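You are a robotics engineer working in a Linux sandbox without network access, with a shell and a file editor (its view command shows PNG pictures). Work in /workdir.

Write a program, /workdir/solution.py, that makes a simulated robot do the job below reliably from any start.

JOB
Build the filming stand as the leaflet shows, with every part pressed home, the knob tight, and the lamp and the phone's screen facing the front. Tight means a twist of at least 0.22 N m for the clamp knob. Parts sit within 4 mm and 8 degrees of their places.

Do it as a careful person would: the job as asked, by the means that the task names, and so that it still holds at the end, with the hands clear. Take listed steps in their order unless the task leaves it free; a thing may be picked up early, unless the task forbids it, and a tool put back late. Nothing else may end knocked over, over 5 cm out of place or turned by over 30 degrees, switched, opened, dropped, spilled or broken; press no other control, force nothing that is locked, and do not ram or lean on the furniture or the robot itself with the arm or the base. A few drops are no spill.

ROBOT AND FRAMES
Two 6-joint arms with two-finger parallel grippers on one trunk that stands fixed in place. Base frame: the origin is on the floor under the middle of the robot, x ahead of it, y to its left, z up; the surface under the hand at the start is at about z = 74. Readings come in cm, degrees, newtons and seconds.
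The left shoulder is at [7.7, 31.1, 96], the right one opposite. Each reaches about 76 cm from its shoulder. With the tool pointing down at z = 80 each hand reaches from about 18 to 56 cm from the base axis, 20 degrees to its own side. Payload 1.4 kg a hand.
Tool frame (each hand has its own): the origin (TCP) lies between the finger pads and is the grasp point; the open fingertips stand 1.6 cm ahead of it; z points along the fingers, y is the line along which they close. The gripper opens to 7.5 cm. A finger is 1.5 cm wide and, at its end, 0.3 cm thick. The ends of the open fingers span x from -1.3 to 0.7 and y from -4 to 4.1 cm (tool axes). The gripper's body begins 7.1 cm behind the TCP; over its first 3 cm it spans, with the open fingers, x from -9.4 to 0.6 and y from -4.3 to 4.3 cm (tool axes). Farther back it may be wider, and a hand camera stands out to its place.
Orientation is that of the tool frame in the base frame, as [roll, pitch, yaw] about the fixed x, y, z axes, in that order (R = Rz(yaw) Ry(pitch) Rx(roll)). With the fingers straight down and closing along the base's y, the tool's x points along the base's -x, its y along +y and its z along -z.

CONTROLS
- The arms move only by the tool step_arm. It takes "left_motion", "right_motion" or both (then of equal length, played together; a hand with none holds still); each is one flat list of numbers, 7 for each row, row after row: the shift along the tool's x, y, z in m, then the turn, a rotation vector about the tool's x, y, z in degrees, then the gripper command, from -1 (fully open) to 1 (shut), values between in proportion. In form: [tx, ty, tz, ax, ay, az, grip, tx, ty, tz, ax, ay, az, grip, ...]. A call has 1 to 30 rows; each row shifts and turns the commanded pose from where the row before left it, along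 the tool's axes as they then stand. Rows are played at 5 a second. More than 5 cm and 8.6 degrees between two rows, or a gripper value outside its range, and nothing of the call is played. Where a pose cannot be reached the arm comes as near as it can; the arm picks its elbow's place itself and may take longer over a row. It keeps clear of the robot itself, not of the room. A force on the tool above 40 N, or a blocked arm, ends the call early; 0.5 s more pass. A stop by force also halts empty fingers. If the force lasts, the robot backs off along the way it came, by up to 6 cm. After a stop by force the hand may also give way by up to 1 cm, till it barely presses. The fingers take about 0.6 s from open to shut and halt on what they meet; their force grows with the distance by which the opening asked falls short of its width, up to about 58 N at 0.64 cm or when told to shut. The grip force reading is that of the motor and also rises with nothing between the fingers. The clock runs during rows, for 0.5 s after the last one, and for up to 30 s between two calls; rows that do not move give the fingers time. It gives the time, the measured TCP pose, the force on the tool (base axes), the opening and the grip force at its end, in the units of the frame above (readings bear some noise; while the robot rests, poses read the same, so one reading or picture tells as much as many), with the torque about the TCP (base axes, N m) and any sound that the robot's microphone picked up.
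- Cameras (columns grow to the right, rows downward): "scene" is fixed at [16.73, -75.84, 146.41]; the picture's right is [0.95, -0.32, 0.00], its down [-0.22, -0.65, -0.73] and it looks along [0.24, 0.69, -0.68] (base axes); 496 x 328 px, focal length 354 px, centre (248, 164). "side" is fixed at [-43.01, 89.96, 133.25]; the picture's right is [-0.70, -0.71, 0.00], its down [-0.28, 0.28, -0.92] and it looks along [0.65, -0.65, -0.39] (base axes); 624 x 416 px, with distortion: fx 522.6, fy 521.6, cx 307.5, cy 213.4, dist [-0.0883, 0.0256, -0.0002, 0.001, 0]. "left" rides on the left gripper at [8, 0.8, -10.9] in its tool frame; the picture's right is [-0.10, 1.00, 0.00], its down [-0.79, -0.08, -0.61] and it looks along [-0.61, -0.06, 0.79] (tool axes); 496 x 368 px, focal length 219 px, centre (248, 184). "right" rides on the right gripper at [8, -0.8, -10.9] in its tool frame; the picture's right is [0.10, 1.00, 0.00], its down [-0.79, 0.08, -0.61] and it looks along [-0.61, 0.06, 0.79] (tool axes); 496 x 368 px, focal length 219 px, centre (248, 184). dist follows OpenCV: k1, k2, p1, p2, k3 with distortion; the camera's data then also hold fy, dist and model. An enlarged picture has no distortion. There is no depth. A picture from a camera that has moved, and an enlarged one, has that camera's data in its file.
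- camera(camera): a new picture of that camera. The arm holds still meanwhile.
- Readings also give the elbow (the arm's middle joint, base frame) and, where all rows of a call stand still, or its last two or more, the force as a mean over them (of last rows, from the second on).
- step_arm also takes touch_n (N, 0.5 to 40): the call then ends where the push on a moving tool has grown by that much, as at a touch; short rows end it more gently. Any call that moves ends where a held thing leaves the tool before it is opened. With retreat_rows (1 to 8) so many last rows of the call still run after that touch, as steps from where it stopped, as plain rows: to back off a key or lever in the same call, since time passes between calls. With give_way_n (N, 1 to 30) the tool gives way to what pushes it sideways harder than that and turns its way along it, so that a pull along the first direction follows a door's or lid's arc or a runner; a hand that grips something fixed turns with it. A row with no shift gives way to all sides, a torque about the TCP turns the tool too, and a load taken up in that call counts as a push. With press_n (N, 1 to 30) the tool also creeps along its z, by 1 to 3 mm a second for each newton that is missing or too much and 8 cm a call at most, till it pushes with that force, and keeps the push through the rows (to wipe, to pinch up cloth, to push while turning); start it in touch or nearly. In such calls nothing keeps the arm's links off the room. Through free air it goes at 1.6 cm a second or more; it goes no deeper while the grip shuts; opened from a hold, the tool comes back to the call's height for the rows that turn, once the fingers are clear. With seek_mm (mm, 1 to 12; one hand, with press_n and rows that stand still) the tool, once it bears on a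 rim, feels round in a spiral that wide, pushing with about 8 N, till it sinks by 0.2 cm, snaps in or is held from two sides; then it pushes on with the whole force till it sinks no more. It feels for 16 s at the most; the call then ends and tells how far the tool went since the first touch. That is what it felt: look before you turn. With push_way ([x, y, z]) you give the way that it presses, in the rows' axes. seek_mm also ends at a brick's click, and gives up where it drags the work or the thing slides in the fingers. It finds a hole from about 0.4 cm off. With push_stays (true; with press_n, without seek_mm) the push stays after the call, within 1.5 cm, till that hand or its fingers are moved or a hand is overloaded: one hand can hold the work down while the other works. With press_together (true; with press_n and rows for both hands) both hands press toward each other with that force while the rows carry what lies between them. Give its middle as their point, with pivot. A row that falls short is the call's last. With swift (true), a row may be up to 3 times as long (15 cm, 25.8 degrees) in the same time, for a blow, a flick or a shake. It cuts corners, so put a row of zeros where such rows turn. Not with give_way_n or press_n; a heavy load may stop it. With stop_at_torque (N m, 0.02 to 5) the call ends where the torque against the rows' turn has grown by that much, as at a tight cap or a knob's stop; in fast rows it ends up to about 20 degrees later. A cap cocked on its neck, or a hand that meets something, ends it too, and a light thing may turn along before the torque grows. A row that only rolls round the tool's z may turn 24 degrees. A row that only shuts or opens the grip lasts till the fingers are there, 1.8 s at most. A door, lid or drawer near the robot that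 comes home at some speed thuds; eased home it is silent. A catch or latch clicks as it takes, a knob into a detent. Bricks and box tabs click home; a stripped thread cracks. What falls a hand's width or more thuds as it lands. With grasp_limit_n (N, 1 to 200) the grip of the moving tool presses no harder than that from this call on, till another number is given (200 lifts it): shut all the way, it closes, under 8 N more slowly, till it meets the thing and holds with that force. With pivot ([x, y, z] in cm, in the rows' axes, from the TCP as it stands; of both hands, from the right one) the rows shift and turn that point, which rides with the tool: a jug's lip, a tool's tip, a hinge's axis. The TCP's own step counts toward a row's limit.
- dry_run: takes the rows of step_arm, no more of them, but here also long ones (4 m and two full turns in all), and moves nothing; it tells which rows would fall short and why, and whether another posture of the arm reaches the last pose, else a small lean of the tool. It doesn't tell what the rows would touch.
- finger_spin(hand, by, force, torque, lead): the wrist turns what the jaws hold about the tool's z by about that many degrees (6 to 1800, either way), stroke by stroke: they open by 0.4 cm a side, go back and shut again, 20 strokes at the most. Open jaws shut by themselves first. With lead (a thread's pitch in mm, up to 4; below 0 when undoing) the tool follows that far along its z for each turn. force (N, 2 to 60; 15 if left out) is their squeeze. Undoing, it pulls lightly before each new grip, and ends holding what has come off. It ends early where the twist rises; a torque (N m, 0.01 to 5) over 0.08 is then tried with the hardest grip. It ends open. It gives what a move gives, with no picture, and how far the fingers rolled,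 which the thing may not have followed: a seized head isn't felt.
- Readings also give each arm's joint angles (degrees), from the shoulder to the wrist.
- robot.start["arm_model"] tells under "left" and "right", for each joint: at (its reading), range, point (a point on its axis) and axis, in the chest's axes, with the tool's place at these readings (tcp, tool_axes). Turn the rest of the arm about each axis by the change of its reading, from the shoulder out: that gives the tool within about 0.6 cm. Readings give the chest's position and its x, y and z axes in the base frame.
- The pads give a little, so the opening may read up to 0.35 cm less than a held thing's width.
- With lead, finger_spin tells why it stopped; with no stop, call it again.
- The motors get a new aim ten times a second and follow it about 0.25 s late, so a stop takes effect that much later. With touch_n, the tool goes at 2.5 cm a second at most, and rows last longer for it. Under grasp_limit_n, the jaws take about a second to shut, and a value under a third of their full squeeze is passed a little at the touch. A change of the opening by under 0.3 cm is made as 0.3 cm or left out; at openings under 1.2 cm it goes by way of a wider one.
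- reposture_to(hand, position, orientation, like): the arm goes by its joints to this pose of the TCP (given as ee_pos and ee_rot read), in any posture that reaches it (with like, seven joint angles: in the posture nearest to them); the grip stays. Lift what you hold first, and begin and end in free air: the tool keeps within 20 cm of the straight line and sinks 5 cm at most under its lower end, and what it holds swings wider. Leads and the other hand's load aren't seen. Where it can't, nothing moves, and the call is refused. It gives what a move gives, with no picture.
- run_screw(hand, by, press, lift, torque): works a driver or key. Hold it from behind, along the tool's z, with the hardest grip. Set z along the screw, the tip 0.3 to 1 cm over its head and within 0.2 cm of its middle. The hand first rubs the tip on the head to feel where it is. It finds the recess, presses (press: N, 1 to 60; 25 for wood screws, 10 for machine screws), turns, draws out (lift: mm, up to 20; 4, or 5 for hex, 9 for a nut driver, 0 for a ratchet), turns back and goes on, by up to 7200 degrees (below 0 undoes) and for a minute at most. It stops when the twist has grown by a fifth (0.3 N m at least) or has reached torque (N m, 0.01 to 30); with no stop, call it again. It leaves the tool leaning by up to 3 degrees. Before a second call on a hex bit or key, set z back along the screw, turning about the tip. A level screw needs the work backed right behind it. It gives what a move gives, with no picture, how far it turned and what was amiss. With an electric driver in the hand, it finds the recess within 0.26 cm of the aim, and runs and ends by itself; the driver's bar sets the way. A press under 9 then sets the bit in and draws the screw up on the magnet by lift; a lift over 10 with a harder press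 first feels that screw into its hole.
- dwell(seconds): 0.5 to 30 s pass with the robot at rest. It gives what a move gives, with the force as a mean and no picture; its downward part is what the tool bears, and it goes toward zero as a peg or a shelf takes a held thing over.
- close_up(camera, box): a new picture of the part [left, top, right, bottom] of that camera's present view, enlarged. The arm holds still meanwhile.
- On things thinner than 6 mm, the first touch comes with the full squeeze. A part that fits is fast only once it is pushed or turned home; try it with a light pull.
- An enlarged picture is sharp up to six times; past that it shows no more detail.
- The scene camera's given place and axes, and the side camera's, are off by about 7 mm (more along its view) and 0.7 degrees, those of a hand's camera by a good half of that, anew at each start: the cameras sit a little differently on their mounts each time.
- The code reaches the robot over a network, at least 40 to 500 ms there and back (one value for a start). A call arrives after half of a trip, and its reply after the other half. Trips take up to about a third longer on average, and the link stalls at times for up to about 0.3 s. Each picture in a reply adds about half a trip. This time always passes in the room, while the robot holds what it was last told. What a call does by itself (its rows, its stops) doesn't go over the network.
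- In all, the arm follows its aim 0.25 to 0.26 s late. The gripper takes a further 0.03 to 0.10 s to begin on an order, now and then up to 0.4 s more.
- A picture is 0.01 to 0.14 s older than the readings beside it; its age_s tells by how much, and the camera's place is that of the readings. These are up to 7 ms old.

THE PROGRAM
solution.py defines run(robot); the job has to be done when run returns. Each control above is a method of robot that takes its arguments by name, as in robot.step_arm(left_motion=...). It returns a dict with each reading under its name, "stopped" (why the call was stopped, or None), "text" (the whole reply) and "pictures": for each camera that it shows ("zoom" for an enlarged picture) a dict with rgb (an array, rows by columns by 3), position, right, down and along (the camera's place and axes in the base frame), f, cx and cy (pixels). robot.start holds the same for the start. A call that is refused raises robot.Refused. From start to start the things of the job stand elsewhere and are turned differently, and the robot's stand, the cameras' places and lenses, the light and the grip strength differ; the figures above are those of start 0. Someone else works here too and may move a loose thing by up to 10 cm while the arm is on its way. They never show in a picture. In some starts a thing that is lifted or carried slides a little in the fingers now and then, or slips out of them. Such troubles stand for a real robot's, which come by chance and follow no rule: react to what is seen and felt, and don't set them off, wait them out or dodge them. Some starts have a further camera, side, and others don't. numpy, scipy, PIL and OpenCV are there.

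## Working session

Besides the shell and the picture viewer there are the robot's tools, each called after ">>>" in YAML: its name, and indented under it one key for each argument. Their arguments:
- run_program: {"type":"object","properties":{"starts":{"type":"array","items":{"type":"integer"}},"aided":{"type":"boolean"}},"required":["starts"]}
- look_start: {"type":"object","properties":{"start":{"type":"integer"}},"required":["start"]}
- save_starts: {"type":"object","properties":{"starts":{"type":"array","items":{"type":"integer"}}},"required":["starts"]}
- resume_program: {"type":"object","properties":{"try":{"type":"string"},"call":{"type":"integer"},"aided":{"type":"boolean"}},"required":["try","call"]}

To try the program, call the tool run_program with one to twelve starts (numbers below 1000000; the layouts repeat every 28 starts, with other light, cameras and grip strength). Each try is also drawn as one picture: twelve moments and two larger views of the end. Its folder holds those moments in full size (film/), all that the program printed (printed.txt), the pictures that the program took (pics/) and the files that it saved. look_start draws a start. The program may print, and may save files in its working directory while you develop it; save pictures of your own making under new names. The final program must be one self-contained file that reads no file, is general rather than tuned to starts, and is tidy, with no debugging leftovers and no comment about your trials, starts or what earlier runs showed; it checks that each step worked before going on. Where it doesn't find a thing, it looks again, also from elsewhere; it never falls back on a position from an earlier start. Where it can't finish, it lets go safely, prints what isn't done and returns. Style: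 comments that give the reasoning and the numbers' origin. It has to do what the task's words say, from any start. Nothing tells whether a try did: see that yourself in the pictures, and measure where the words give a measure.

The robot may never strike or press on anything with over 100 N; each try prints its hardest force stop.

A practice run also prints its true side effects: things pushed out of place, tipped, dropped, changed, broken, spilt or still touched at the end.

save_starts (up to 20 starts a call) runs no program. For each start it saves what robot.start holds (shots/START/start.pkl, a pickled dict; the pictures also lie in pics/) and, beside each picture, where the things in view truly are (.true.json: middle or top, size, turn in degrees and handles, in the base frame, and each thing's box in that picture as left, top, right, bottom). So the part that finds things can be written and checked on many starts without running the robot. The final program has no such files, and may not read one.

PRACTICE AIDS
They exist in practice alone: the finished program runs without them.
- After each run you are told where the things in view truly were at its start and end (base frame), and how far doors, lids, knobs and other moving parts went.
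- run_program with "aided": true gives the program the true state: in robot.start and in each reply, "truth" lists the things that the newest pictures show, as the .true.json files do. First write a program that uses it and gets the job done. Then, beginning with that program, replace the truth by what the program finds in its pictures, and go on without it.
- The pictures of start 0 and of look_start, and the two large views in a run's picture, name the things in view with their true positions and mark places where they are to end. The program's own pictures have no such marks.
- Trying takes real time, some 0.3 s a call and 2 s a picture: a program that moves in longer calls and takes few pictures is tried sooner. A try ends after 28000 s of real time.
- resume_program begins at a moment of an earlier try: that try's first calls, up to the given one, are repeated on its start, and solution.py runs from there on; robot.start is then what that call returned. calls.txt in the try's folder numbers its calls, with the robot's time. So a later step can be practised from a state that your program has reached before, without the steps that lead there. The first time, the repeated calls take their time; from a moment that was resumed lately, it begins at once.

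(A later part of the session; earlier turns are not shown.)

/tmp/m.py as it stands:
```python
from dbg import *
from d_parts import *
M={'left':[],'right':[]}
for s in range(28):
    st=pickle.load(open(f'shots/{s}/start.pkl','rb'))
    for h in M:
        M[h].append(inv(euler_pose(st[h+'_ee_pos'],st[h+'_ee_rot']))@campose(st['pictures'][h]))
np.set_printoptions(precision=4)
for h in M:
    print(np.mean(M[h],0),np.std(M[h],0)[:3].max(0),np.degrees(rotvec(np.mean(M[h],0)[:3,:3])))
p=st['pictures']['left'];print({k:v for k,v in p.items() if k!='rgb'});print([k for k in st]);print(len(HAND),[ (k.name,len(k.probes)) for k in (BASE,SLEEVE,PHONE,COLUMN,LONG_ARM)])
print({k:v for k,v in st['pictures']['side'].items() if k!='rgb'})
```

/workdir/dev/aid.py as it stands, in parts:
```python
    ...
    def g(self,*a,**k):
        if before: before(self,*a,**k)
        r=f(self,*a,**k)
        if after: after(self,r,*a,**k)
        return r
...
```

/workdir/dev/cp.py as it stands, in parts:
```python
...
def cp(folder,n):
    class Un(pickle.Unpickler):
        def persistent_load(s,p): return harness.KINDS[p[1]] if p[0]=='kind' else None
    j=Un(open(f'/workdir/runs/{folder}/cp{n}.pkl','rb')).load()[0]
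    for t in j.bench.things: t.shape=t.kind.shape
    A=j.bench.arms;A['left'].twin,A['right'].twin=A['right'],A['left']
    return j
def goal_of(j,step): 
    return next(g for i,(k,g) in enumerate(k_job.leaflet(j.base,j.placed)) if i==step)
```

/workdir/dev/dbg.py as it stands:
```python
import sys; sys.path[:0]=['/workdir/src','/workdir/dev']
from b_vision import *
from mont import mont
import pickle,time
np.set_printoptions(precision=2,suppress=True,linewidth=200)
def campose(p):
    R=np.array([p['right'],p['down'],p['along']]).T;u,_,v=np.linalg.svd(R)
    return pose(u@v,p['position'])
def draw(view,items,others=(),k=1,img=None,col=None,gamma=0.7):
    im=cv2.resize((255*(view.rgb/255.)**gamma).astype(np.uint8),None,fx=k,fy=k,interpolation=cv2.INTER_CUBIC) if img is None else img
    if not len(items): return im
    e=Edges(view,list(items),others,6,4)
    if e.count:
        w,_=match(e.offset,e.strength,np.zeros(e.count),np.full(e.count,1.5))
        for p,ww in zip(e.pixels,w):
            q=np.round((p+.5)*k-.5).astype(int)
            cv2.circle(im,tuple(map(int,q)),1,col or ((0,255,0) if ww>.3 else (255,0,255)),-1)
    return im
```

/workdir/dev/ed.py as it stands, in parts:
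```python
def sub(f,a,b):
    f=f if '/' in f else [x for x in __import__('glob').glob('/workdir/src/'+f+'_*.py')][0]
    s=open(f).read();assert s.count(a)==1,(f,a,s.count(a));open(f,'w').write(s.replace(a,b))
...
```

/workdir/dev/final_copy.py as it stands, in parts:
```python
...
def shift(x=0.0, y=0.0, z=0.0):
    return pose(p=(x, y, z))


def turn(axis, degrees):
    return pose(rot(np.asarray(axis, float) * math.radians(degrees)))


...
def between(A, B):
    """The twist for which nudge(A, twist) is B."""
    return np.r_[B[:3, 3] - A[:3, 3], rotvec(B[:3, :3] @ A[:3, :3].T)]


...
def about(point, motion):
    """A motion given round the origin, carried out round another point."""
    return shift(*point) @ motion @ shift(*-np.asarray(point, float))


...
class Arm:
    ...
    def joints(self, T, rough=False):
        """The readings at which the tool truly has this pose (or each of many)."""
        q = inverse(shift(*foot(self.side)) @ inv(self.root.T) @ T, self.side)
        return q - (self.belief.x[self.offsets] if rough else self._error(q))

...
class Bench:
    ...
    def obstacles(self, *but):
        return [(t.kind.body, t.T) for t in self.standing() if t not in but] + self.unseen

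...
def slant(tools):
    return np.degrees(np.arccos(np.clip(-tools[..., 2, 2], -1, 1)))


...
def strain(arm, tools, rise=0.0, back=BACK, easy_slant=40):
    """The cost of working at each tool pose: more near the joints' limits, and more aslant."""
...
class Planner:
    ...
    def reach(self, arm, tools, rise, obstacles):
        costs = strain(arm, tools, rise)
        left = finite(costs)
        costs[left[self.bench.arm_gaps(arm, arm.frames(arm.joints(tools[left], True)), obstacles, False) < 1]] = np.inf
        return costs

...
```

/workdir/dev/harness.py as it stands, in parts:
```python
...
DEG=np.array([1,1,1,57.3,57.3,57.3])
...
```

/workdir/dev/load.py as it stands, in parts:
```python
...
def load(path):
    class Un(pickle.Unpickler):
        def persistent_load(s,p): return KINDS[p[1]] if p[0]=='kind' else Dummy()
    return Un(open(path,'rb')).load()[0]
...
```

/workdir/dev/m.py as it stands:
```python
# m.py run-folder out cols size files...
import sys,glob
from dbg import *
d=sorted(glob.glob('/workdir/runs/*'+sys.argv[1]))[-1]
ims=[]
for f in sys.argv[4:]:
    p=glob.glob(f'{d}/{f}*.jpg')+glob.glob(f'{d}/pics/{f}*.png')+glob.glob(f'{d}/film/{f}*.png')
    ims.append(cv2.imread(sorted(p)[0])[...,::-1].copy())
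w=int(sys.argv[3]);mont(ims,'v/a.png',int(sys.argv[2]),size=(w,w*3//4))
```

```bash
cd /workdir; for d in runs/047_start84 runs/047_start90 ; do echo $d; awk '/STEP phone/{f=1} f' $d/log.txt | awk '/FIT/{f=1} f' | grep "phone sup\|cradle sup\|tap\[\|sink\|SAYS\|FIT" | grep -v "n 0 " | sed 's/  */ /g; s/\[ /[/g; s/ \]/]/g; s/\([[ -]\)0\./\1./g; s/d \[[^]]*\]//' | cut -c1-130 | head -$([ $d = runs/047_start84 ] && echo 16 || echo 42); done; grep -h "GRASP phone" runs/047_*/log.txt | cut -c20-140
```

```text
runs/047_start84
[945 t=1615 cpu=137] FIT right cost 1.0 slant 23 short .0
 o215 [946] cradle sup .55 n 152  true [29.8, 13.0, 90.1] yaw 92.0 tilt 0 est-true [-.43 .22 .19]
 o215 [946] microphone sup .46 n 34  true [37.5, 20.7, 83.9] yaw -88.0 tilt 0 est-true [-.42 .25 .12]
 o215 [946] phone sup .62 n 156  true [29.7, 12.4, 97.7] yaw -88.0 tilt 2 est-true [-.43 .48 .07]
 o216 [948] cradle sup .55 n 228  true [29.8, 13.0, 90.1] yaw 92.0 tilt 0 est-true [-.43 .22 .2]
 o216 [948] microphone sup .50 n 40  true [37.5, 20.7, 83.9] yaw -88.0 tilt 0 est-true [-.45 .25 .13]
 o216 [948] phone sup .58 n 154  true [29.9, 12.6, 96.3] yaw -88.0 tilt 3 est-true [-.5 .52 .06]
 o217 [954] cradle sup .81 n 284  true [29.8, 13.0, 90.1] yaw 92.0 tilt 0 est-true [-.43 .22 .19]
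 o217 [954] microphone sup .71 n 46  true [37.5, 20.7, 83.9] yaw -88.0 tilt 0 est-true [-.42 .24 .1]
 o217 [954] phone sup .50 n 305  true [29.8, 12.6, 95.9] yaw -88.0 tilt 2 est-true [-.26 .5 -.09]
 o218 [955] cradle sup .74 n 159  true [29.8, 13.0, 90.1] yaw 92.0 tilt 0 est-true [-.43 .21 .19]
 o218 [955] microphone sup .63 n 49  true [37.5, 20.7, 83.9] yaw -88.0 tilt 0 est-true [-.42 .24 .09]
 o218 [955] phone sup .39 n 176  true [29.8, 12.6, 95.9] yaw -88.0 tilt 2 est-true [-.23 .55 -.11]
 o219 [956] cradle sup .72 n 257  true [29.8, 13.0, 90.1] yaw 92.0 tilt 0 est-true [-.43 .22 .19]
 o219 [956] microphone sup .66 n 55  true [37.5, 20.7, 83.9] yaw -88.0 tilt 0 est-true [-.43 .24 .09]
 o219 [956] phone sup .72 n 272  true [29.8, 12.6, 95.9] yaw -88.0 tilt 2 est-true [-.39 .5 -.1]
runs/047_start90
[927 t=1708 cpu=126] FIT right cost 1.7 slant 27 short .0
 o214 [928] cradle sup .44 n 78  true [32.5, 15.2, 90.1] yaw 90.0 tilt 0 est-true [.33 .04 .03]
 o214 [928] microphone sup .58 n 28  true [40.3, 22.6, 83.9] yaw 1.0 tilt 0 est-true [.43 .2 -.02]
 o214 [928] phone sup .52 n 233  true [32.6, 14.5, 96.4] yaw -90.0 tilt 2 est-true [.33 .47 .33]
 o215 [936] cradle sup .50 n 126  true [32.5, 15.2, 90.1] yaw 90.0 tilt 0 est-true [.33 .04 .04]
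 o215 [936] microphone sup .62 n 34  true [40.3, 22.6, 83.9] yaw 1.0 tilt 0 est-true [.42 .2 -.01]
 o215 [936] phone sup .52 n 155  true [32.5, 14.8, 95.9] yaw -89.0 tilt 3 est-true [.41 .46 .28]
 o216 [944] cradle sup .66 n 207  true [32.5, 15.2, 90.1] yaw 90.0 tilt 0 est-true [.33 .05 .05]
 o216 [944] microphone sup .69 n 63  true [40.3, 22.6, 83.9] yaw 1.0 tilt 0 est-true [.41 .19 .01]
 o216 [944] phone sup .57 n 215  true [32.6, 15.0, 95.6] yaw -90.0 tilt 2 est-true [.36 .16 -.04]
 o217 [945] cradle sup .84 n 9  true [32.5, 15.2, 90.1] yaw 90.0 tilt 0 est-true [.34 .06 .06]
 o218 [946] cradle sup .86 n 88  true [32.5, 15.2, 90.1] yaw 90.0 tilt 0 est-true [.35 .06 .06]
 o218 [946] microphone sup .69 n 67  true [40.3, 22.6, 83.9] yaw 1.0 tilt 0 est-true [.42 .19 -.01]
 o218 [946] phone sup .62 n 277  true [32.6, 15.0, 95.6] yaw -90.0 tilt 2 est-true [.37 .37 .02]
 tap[950] aim [. .] hover [-.01 .03] lan h -.13 rot [.1 -.1 -.2]
 tap[956] aim [.1 .05] hover [-.07 -.18] lan h -.18 rot [-. -.3 .2]
 tap[960] aim [.07 .03] hover [.06 .02] lan h -.30 rot [-.1 -.2 .2]
 tap[965] aim [.03 .15] hover [.04 .18] lan h -.15 rot [.2 -. -.3]
 tap[969] aim [.16 .08] hover [.15 .12] lan h .07 rot [1.3 -.6 .3]
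 tap[973] aim [.11 -.14] hover [.09 -.13] lan h .07 rot [1.1 -.7 .1]
 tap[977] aim [.06 -.18] hover [.06 -.23] lan h -.20 rot [.6 -.5 .1]
 tap[981] aim [-.08 -.02] hover [-.11 -.02] lan h -.30 rot [.1 . -.]
 o219 [983] cradle sup .62 n 75  true [32.5, 15.2, 90.1] yaw 90.0 tilt 0 est-true [.35 .06 .07]
 o219 [983] microphone sup .63 n 34  true [40.3, 22.6, 83.9] yaw 1.0 tilt 0 est-true [.42 .19 -.01]
 o219 [983] phone sup .48 n 160  true [32.7, 14.9, 96.6] yaw -90.0 tilt 1 est-true [.31 .46 .11]
 o220 [986] cradle sup .63 n 213  true [32.5, 15.2, 90.1] yaw 90.0 tilt 0 est-true [.35 .06 .08]
 o220 [986] microphone sup .69 n 63  true [40.3, 22.6, 83.9] yaw 1.0 tilt 0 est-true [.41 .18 .01]
 o220 [986] phone sup .59 n 213  true [32.6, 14.9, 95.8] yaw -90.0 tilt 2 est-true [.28 .26 -.05]
 o221 [987] cradle sup .87 n 14  true [32.5, 15.2, 90.1] yaw 90.0 tilt 0 est-true [.36 .06 .08]
 o222 [988] cradle sup .75 n 142  true [32.5, 15.2, 90.1] yaw 90.0 tilt 0 est-true [.35 .06 .08]
 o222 [988] microphone sup .66 n 64  true [40.3, 22.6, 83.9] yaw 1.0 tilt 0 est-true [.42 .18 -.]
 o222 [988] phone sup .59 n 277  true [32.6, 14.9, 95.8] yaw -90.0 tilt 2 est-true [.36 .43 -.04]
 tap[992] aim [.02 .04] hover [-.01 -.01] lan h -.21 rot [-.1 .1 -.3]
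 tap[995] aim [.05 .12] hover [.05 .11] lan h -.20 rot [.1 -. -.2]
 tap[1000] aim [.16 -.02] hover [.19 .08] lan h -.21 rot [-. -.2 .3]
 tap[1005] aim [-.02 .2] hover [-.07 .16] lan h -.20 rot [.1 -. -.4]
 tap[1010] aim [.16 -.03] hover [.22 .04] lan h -.19 rot [.1 -.2 .2]
 tap[1015] aim [.24 -.04] hover [.2 -.08] lan h -.19 rot [.1 . .2]
 tap[1020] aim [-.08 .1] hover [-.15 -.01] lan h -.18 rot [.3 -.1 -.1]
 tap[1025] aim [-.21 .12] hover [-.17 .12] lan h -.30 rot [.2 -.3 -.4]
 o223 [1031] cradle sup .51 n 130  true [32.5, 15.2, 90.1] yaw 90.0 tilt 0 est-true [.35 .06 .09]
 o223 [1031] microphone sup .60 n 45  true [40.3, 22.6, 83.9] yaw 1.0 tilt 0 est-true [.42 .18 .]
] GRASP phone right cost 2.0 slant 25  at [ 47.6 -11.5  79. ] grip [0.3  0.   6.03]
3] GRASP phone left cost 1.0 slant 16  at [29.3 13.2 94.5] grip [-0.12  0.    6.09]
8] GRASP phone left cost 1.1 slant 15  at [29.4 13.1 94.6] grip [-0.12  0.    6.09]
4] GRASP phone left cost 1.1 slant 16  at [29.4 13.  94.4] grip [-0.12  0.    6.09]
1] GRASP phone right cost 2.7 slant 30  at [ 56.9 -12.4  78.9] grip [0.35 0.   6.01]
] GRASP phone right cost 1.7 slant 20  at [ 52.2 -15.4  78.9] grip [0.24 0.   6.06]
] GRASP phone right cost 2.8 slant 30  at [56.8 -8.  78.9] grip [0.35 0.   6.01]
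] GRASP phone right cost 2.1 slant 25  at [ 41.8 -12.6  78.9] grip [0.3  0.   6.03]
] GRASP phone right cost 1.7 slant 20  at [ 50.3 -10.3  79. ] grip [0.24 0.   6.06]
```

```bash
cd /workdir; ./py dev/m.py 047_start90 2 780 o213 o215 o216 o218
```

```text
(no output)
```

View /workdir/v/a.png

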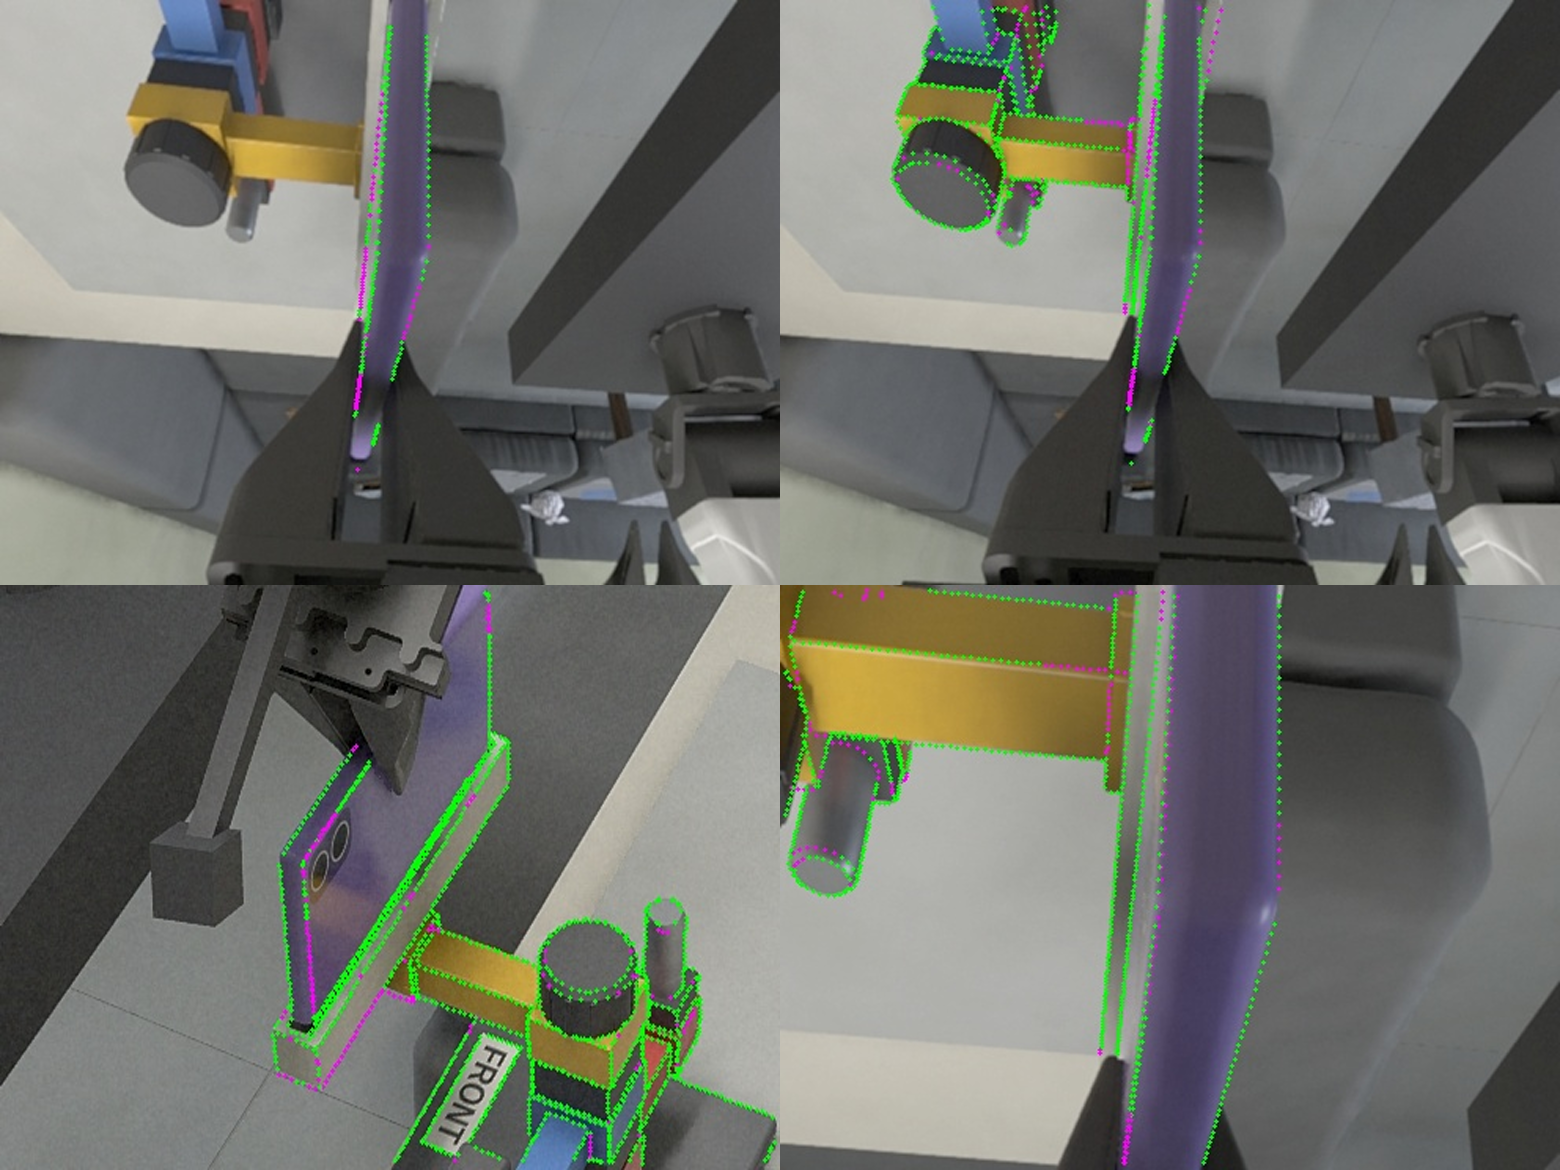

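```bash
cd /workdir; awk '/STEP phone/{f=1} f' runs/047_start92/log.txt | sed 's/  */ /g; s/\[ /[/g; s/ \]/]/g; s/\([[ -]\)0\./\1./g' | cut -c1-170 | head -24; cat dev/cp.py; cat src/c_kinematics.py | sed -n 1,88p
```

```text
[802 t=1458 cpu=145] STEP phone 
 o201 [805] phone sup .39 n 156 d [.23 .15 .18 .09 -.3 -.1] true [50.4, -10.5, 78.6] yaw 179.0 tilt 0 est-true [-.13 .13 .32]
 notfound phone .07
 o202 [809] phone sup .72 n 263 d [-.02 .09 -.03 .34 -.05 -.14] true [50.4, -10.5, 78.6] yaw 179.0 tilt 0 est-true [-.14 .14 .32]
 adopt phone .18 clear [50.3 -10.3 79.1] tilt 2 2 views
 o203 [814] phone sup .57 n 179 d [.2 -.04 -.29 -.13 -1. .47] true [50.4, -10.5, 78.6] yaw 179.0 tilt 0 est-true [-.11 .14 .41]
 adopt phone .16 clear [50.3 -10.3 79.] tilt 1 3 views
[814 t=1508 cpu=146] GRASP phone right cost 1.7 slant 20 at [50.3 -10.3 79.] grip [.24 . 6.06]
 o204 [816] phone sup .67 n 201 d [.11 .01 -.25 .62 .27 -.25] true [50.4, -10.5, 78.6] yaw 179.0 tilt 0 est-true [-.11 .18 .32]
 settle 1 calls: [.17 -.17 .22 .48 -.41 -.4] -> [.04 -.01 .15 .91 -.03 .17]
 settle 3 calls: [.34 .11 .37 .63 -.71 .06] -> [.02 -.04 -.03 .47 -.36 .01]
 width .82 want .9 off [-.03 .04 .02 -.47 .38 -.02]
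 o205 [825] phone sup .74 n 131 d [.06 -.02 .05 . .55 -.25] true [50.3, -10.5, 81.0] yaw 179.0 tilt 1 est-true [-.09 .11 .32]
 in hand [-.13 -.02 .01 .08 .18 .23]
 direct 1.0
 o206 [827] phone sup .63 n 130 d [-.03 .66 .18 5.48 .11 -.23] true [30.6, 10.7, 96.8] yaw -90.0 tilt 1 est-true [-.17 .44 .53]
 direct inf
 direct inf
 direct inf
 direct inf
 direct inf
 direct inf
 direct inf
[827 t=1532 cpu=147] SAYS Trying again: no way to carry the phone.
# load a checkpoint offline: j=cp('044_start68',901)
from aid import *
import harness
def cp(folder,n):
    class Un(pickle.Unpickler):
        def persistent_load(s,p): return harness.KINDS[p[1]] if p[0]=='kind' else None
    j=Un(open(f'/workdir/runs/{folder}/cp{n}.pkl','rb')).load()[0]
    for t in j.bench.things: t.shape=t.kind.shape
    A=j.bench.arms;A['left'].twin,A['right'].twin=A['right'],A['left']
    return j
def goal_of(j,step): 
    return next(g for i,(k,g) in enumerate(k_job.leaflet(j.base,j.placed)) if i==step)
from b_vision import *

# --------------------------------------------------------------------------------------
# The arms' geometry, from robot.start["arm_model"]. Both arms are alike once joints 1, 5
# and 6 of the left one are counted the other way round, and joint 5 from its middle.
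# --------------------------------------------------------------------------------------
SIDES = {"left": 1, "right": -1}
FOOT, SHOULDER, UPPER_ARM, FOREARM, WRIST, TOOL = (6, 30, 96), 2.0, 26.4, (-6.0, 24.5), 7.4, (4.4, 16.62)
LINKS = [shift(SHOULDER), shift(z=UPPER_ARM), shift(FOREARM[0], 0, FOREARM[1]), shift(z=WRIST), np.eye(4),
         shift(TOOL[0], 0, TOOL[1])]
AXES = (2, 1, 1, 1, 0, 2)
# Joint 1 and joint 3 are held to less than their range: clear of the trunk and of the stretched elbow.
LOW, HIGH = np.array([-110, -60, 28, -88, -88, -118.0]), np.array([110, 110, 170, 88, 88, 118.0])


def foot(side):
    return np.array(FOOT, float) * (1, SIDES[side], 1)


def chain(q, side):
    """Frames of the six links and of the tool, for one row of joint angles or many."""
    q = np.radians(q)
    T, frames = pose(p=foot(side)), []
    for j, (axis, link) in enumerate(zip(AXES, LINKS)):
        a, b = (axis + 1) % 3, (axis + 2) % 3
        joint = np.tile(np.eye(4), q.shape[:-1] + (1, 1))
        joint[..., a, a] = joint[..., b, b] = np.cos(q[..., j])
        joint[..., b, a] = np.sin(q[..., j])
        joint[..., a, b] = -joint[..., b, a]
        frames.append(T @ joint)
        T = frames[-1] @ link
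    return np.stack(frames + [T], -3)


def forward(q, side):
    return chain(q, side)[..., 6, :, :]


def inverse(T, side):
    """Joint angles for one tool pose or many (elbow up); a pose too far off gives a straight elbow."""
    wrist = T[..., :3, 3] - T[..., :3, 0] * TOOL[0] - T[..., :3, 2] * TOOL[1] - foot(side)
    q1 = np.arctan2(wrist[..., 1], wrist[..., 0])
    c, s = np.cos(q1)[..., None], np.sin(q1)[..., None]
    radial, sideways = c * T[..., 0, :3] + s * T[..., 1, :3], c * T[..., 1, :3] - s * T[..., 0, :3]
    pitch = np.arctan2(radial[..., 2], T[..., 2, 2]) % (2 * math.pi)
    r = np.hypot(wrist[..., 0], wrist[..., 1]) - SHOULDER - WRIST * np.sin(pitch)
    z = wrist[..., 2] - WRIST * np.cos(pitch)
    fore = math.hypot(*FOREARM)
    bend = np.arccos(np.clip((r * r + z * z - UPPER_ARM ** 2 - fore ** 2) / (2 * UPPER_ARM * fore), -1, 1))
    q2 = np.arctan2(r, z) - np.arctan2(fore * np.sin(bend), UPPER_ARM + fore * np.cos(bend))
    q3 = bend - math.atan2(*FOREARM)
    q5, q6 = -np.arcsin(np.clip(sideways[..., 2], -1, 1)), np.arctan2(sideways[..., 0], sideways[..., 1])
    return np.degrees(np.stack([q1, q2, q3, pitch - q2 - q3, q5, q6], -1))


def leeway(q):
    """Degrees left to the nearest joint limit; below zero, the pose is out of reach."""
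    return np.minimum(q - LOW, HIGH - q).min(-1)


def joint_axes(frames):
    return np.stack([frames[..., j, :3, axis] for j, axis in enumerate(AXES)], -2)


def joint_twists(frames, point):
    """Columns: the twist about the point that one degree of each joint gives."""
    axes = joint_axes(frames)
    return np.c_[cross(axes, point - frames[:6, :3, 3]), axes].T * math.pi / 180


def torques(frames, point, force):
    """N m on each joint from a force (N) at a point."""
    return (joint_axes(frames) * cross(point[..., None, :] - frames[..., :6, :3, 3], np.asarray(force, float))).sum(-1) / 100


def gravity_torques(frames, load=0.0):
    """N m on each joint, from rough link masses (link, centre, kg) and a load at the TCP."""
    masses = [(1, (0, 0, 13), 1.3), (2, (-5, 0, 12), 1.0), (3, (0, 0, 6), 0.5), (6, (-3, 0, -12), 0.9), (6, (0, 0, 0), load)]
    return sum(torques(frames, frames[..., link, :3, :] @ np.r_[centre, 1], -9.81 * mass * Z) * (np.arange(6) <= link)
               for link, centre, mass in masses)


def euler_pose(position, angles):
    return shift(*position) @ turn(Z, angles[2]) @ turn(Y, angles[1]) @ turn(X, angles[0])


def euler_angles(T):
    return np.degrees([math.atan2(T[2, 1], T[2, 2]), -math.asin(T[2, 0]), math.atan2(T[1, 0], T[0, 0])])
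```

```bash
cd /workdir; ls runs/047_start92/cp8*; cat > /tmp/a.py <<'E'
from cp import *
from k_job import *
j=cp('047_start92',828);g=goal_of(j,12);arm=j.bench.arms['right'];print(arm.load.name,between(inv(np.eye(4)),arm.load.local)*DEG)
for a in (-10,-7,-4,0,3,6,9):
  T=g.T@about(5.4*Z,turn(Y,a))@inv(arm.load.local)
  ob=j.bench.obstacles()
  print(a,slant(T).round(),[arm.joints(x,True).round() for x in (T,T@shift(z=-3.5),shift(z=g.rise)@T)],strain(arm,T[None],g.rise),j.planner.reach(arm,T[None],g.rise,ob))
E
./py /tmp/a.py
```

```text
runs/047_start92/cp802.pkl
runs/047_start92/cp828.pkl
runs/047_start92/cp829.pkl
runs/047_start92/cp830.pkl
runs/047_start92/cp831.pkl
runs/047_start92/cp832.pklTraceback (most recent call last):
  File "/tmp/a.py", line 3, in <module>
    j=cp('047_start92',828);g=goal_of(j,12);arm=j.bench.arms['right'];print(arm.load.name,between(inv(np.eye(4)),arm.load.local)*DEG)
  File "/workdir/dev/cp.py", line 7, in cp
    j=Un(open(f'/workdir/runs/{folder}/cp{n}.pkl','rb')).load()[0]
      ~~~~~~~~~~~~~~~~~~~~~~~~~~~~~~~~~~~~~~~~~~~~~~~~~~~~~~~^^
AttributeError: Can't get attribute 'Refused' on <module '__main__' from '/tmp/a.py'>
```

```bash
cd /workdir; cat > /tmp/e.py <<'E'
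from ed import *
sub('dev/cp.py',"        def persistent_load(s,p)","        def find_class(s,m,n): return Exception if n=='Refused' else super().find_class(m,n)\n        def persistent_load(s,p)")
E
./py /tmp/e.py; ./py /tmp/a.py; cat dev/ed.py
```

```text
phone [  1.04   0.01   5.83 178.52   0.65 -23.02]
-10 5.0 [array([ 62.,  62.,  14.,  97.,  -1., -31.]), array([ 62.,  59.,  14., 101.,  -1., -32.]), array([ 62.,  60.,  14., 100.,  -1., -31.])] [inf] [inf]
-7 8.0 [array([ 62.,  62.,  14.,  95.,  -3., -32.]), array([ 61.,  58.,  14.,  99.,  -3., -32.]), array([ 62.,  59.,  14.,  98.,  -3., -32.])] [inf] [inf]
-4 11.0 [array([ 61.,  54.,  29.,  86.,  -4., -32.]), array([ 61.,  57.,  14.,  97.,  -4., -32.]), array([ 61.,  58.,  14.,  96.,  -4., -32.])] [inf] [inf]
0 15.0 [array([ 61.,  46.,  44.,  75.,  -6., -32.]), array([ 60.,  48.,  32.,  85.,  -7., -33.]), array([ 61.,  51.,  27.,  87.,  -6., -32.])] [inf] [inf]
3 18.0 [array([ 60.,  41.,  52.,  69.,  -8., -32.]), array([ 59.,  41.,  44.,  77.,  -8., -33.]), array([ 60.,  44.,  40.,  78.,  -8., -32.])] [0.7] [0.7]
6 21.0 [array([ 59.,  37.,  58.,  63., -10., -32.]), array([ 58.,  36.,  53.,  70., -10., -33.]), array([ 59.,  39.,  49.,  71., -10., -32.])] [0.58] [0.58]
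9 24.0 [array([ 59.,  34.,  64.,  58., -11., -32.]), array([ 58.,  32.,  60.,  65., -12., -33.]), array([ 59.,  36.,  56.,  66., -11., -32.])] [0.58] [0.58]
def sub(f,a,b):
    f=f if '/' in f else [x for x in __import__('glob').glob('/workdir/src/'+f+'_*.py')][0]
    s=open(f).read();assert s.count(a)==1,(f,a,s.count(a));open(f,'w').write(s.replace(a,b))
def span(f,a,z,b):
    """replace from a up to (not including) z"""
    f=f if '/' in f else [x for x in __import__('glob').glob('/workdir/src/'+f+'_*.py')][0]
    s=open(f).read();assert s.count(a)==1,(f,a,s.count(a));i=s.index(a);j=s.index(z,i) if z else len(s);open(f,'w').write(s[:i]+b+s[j:])
```

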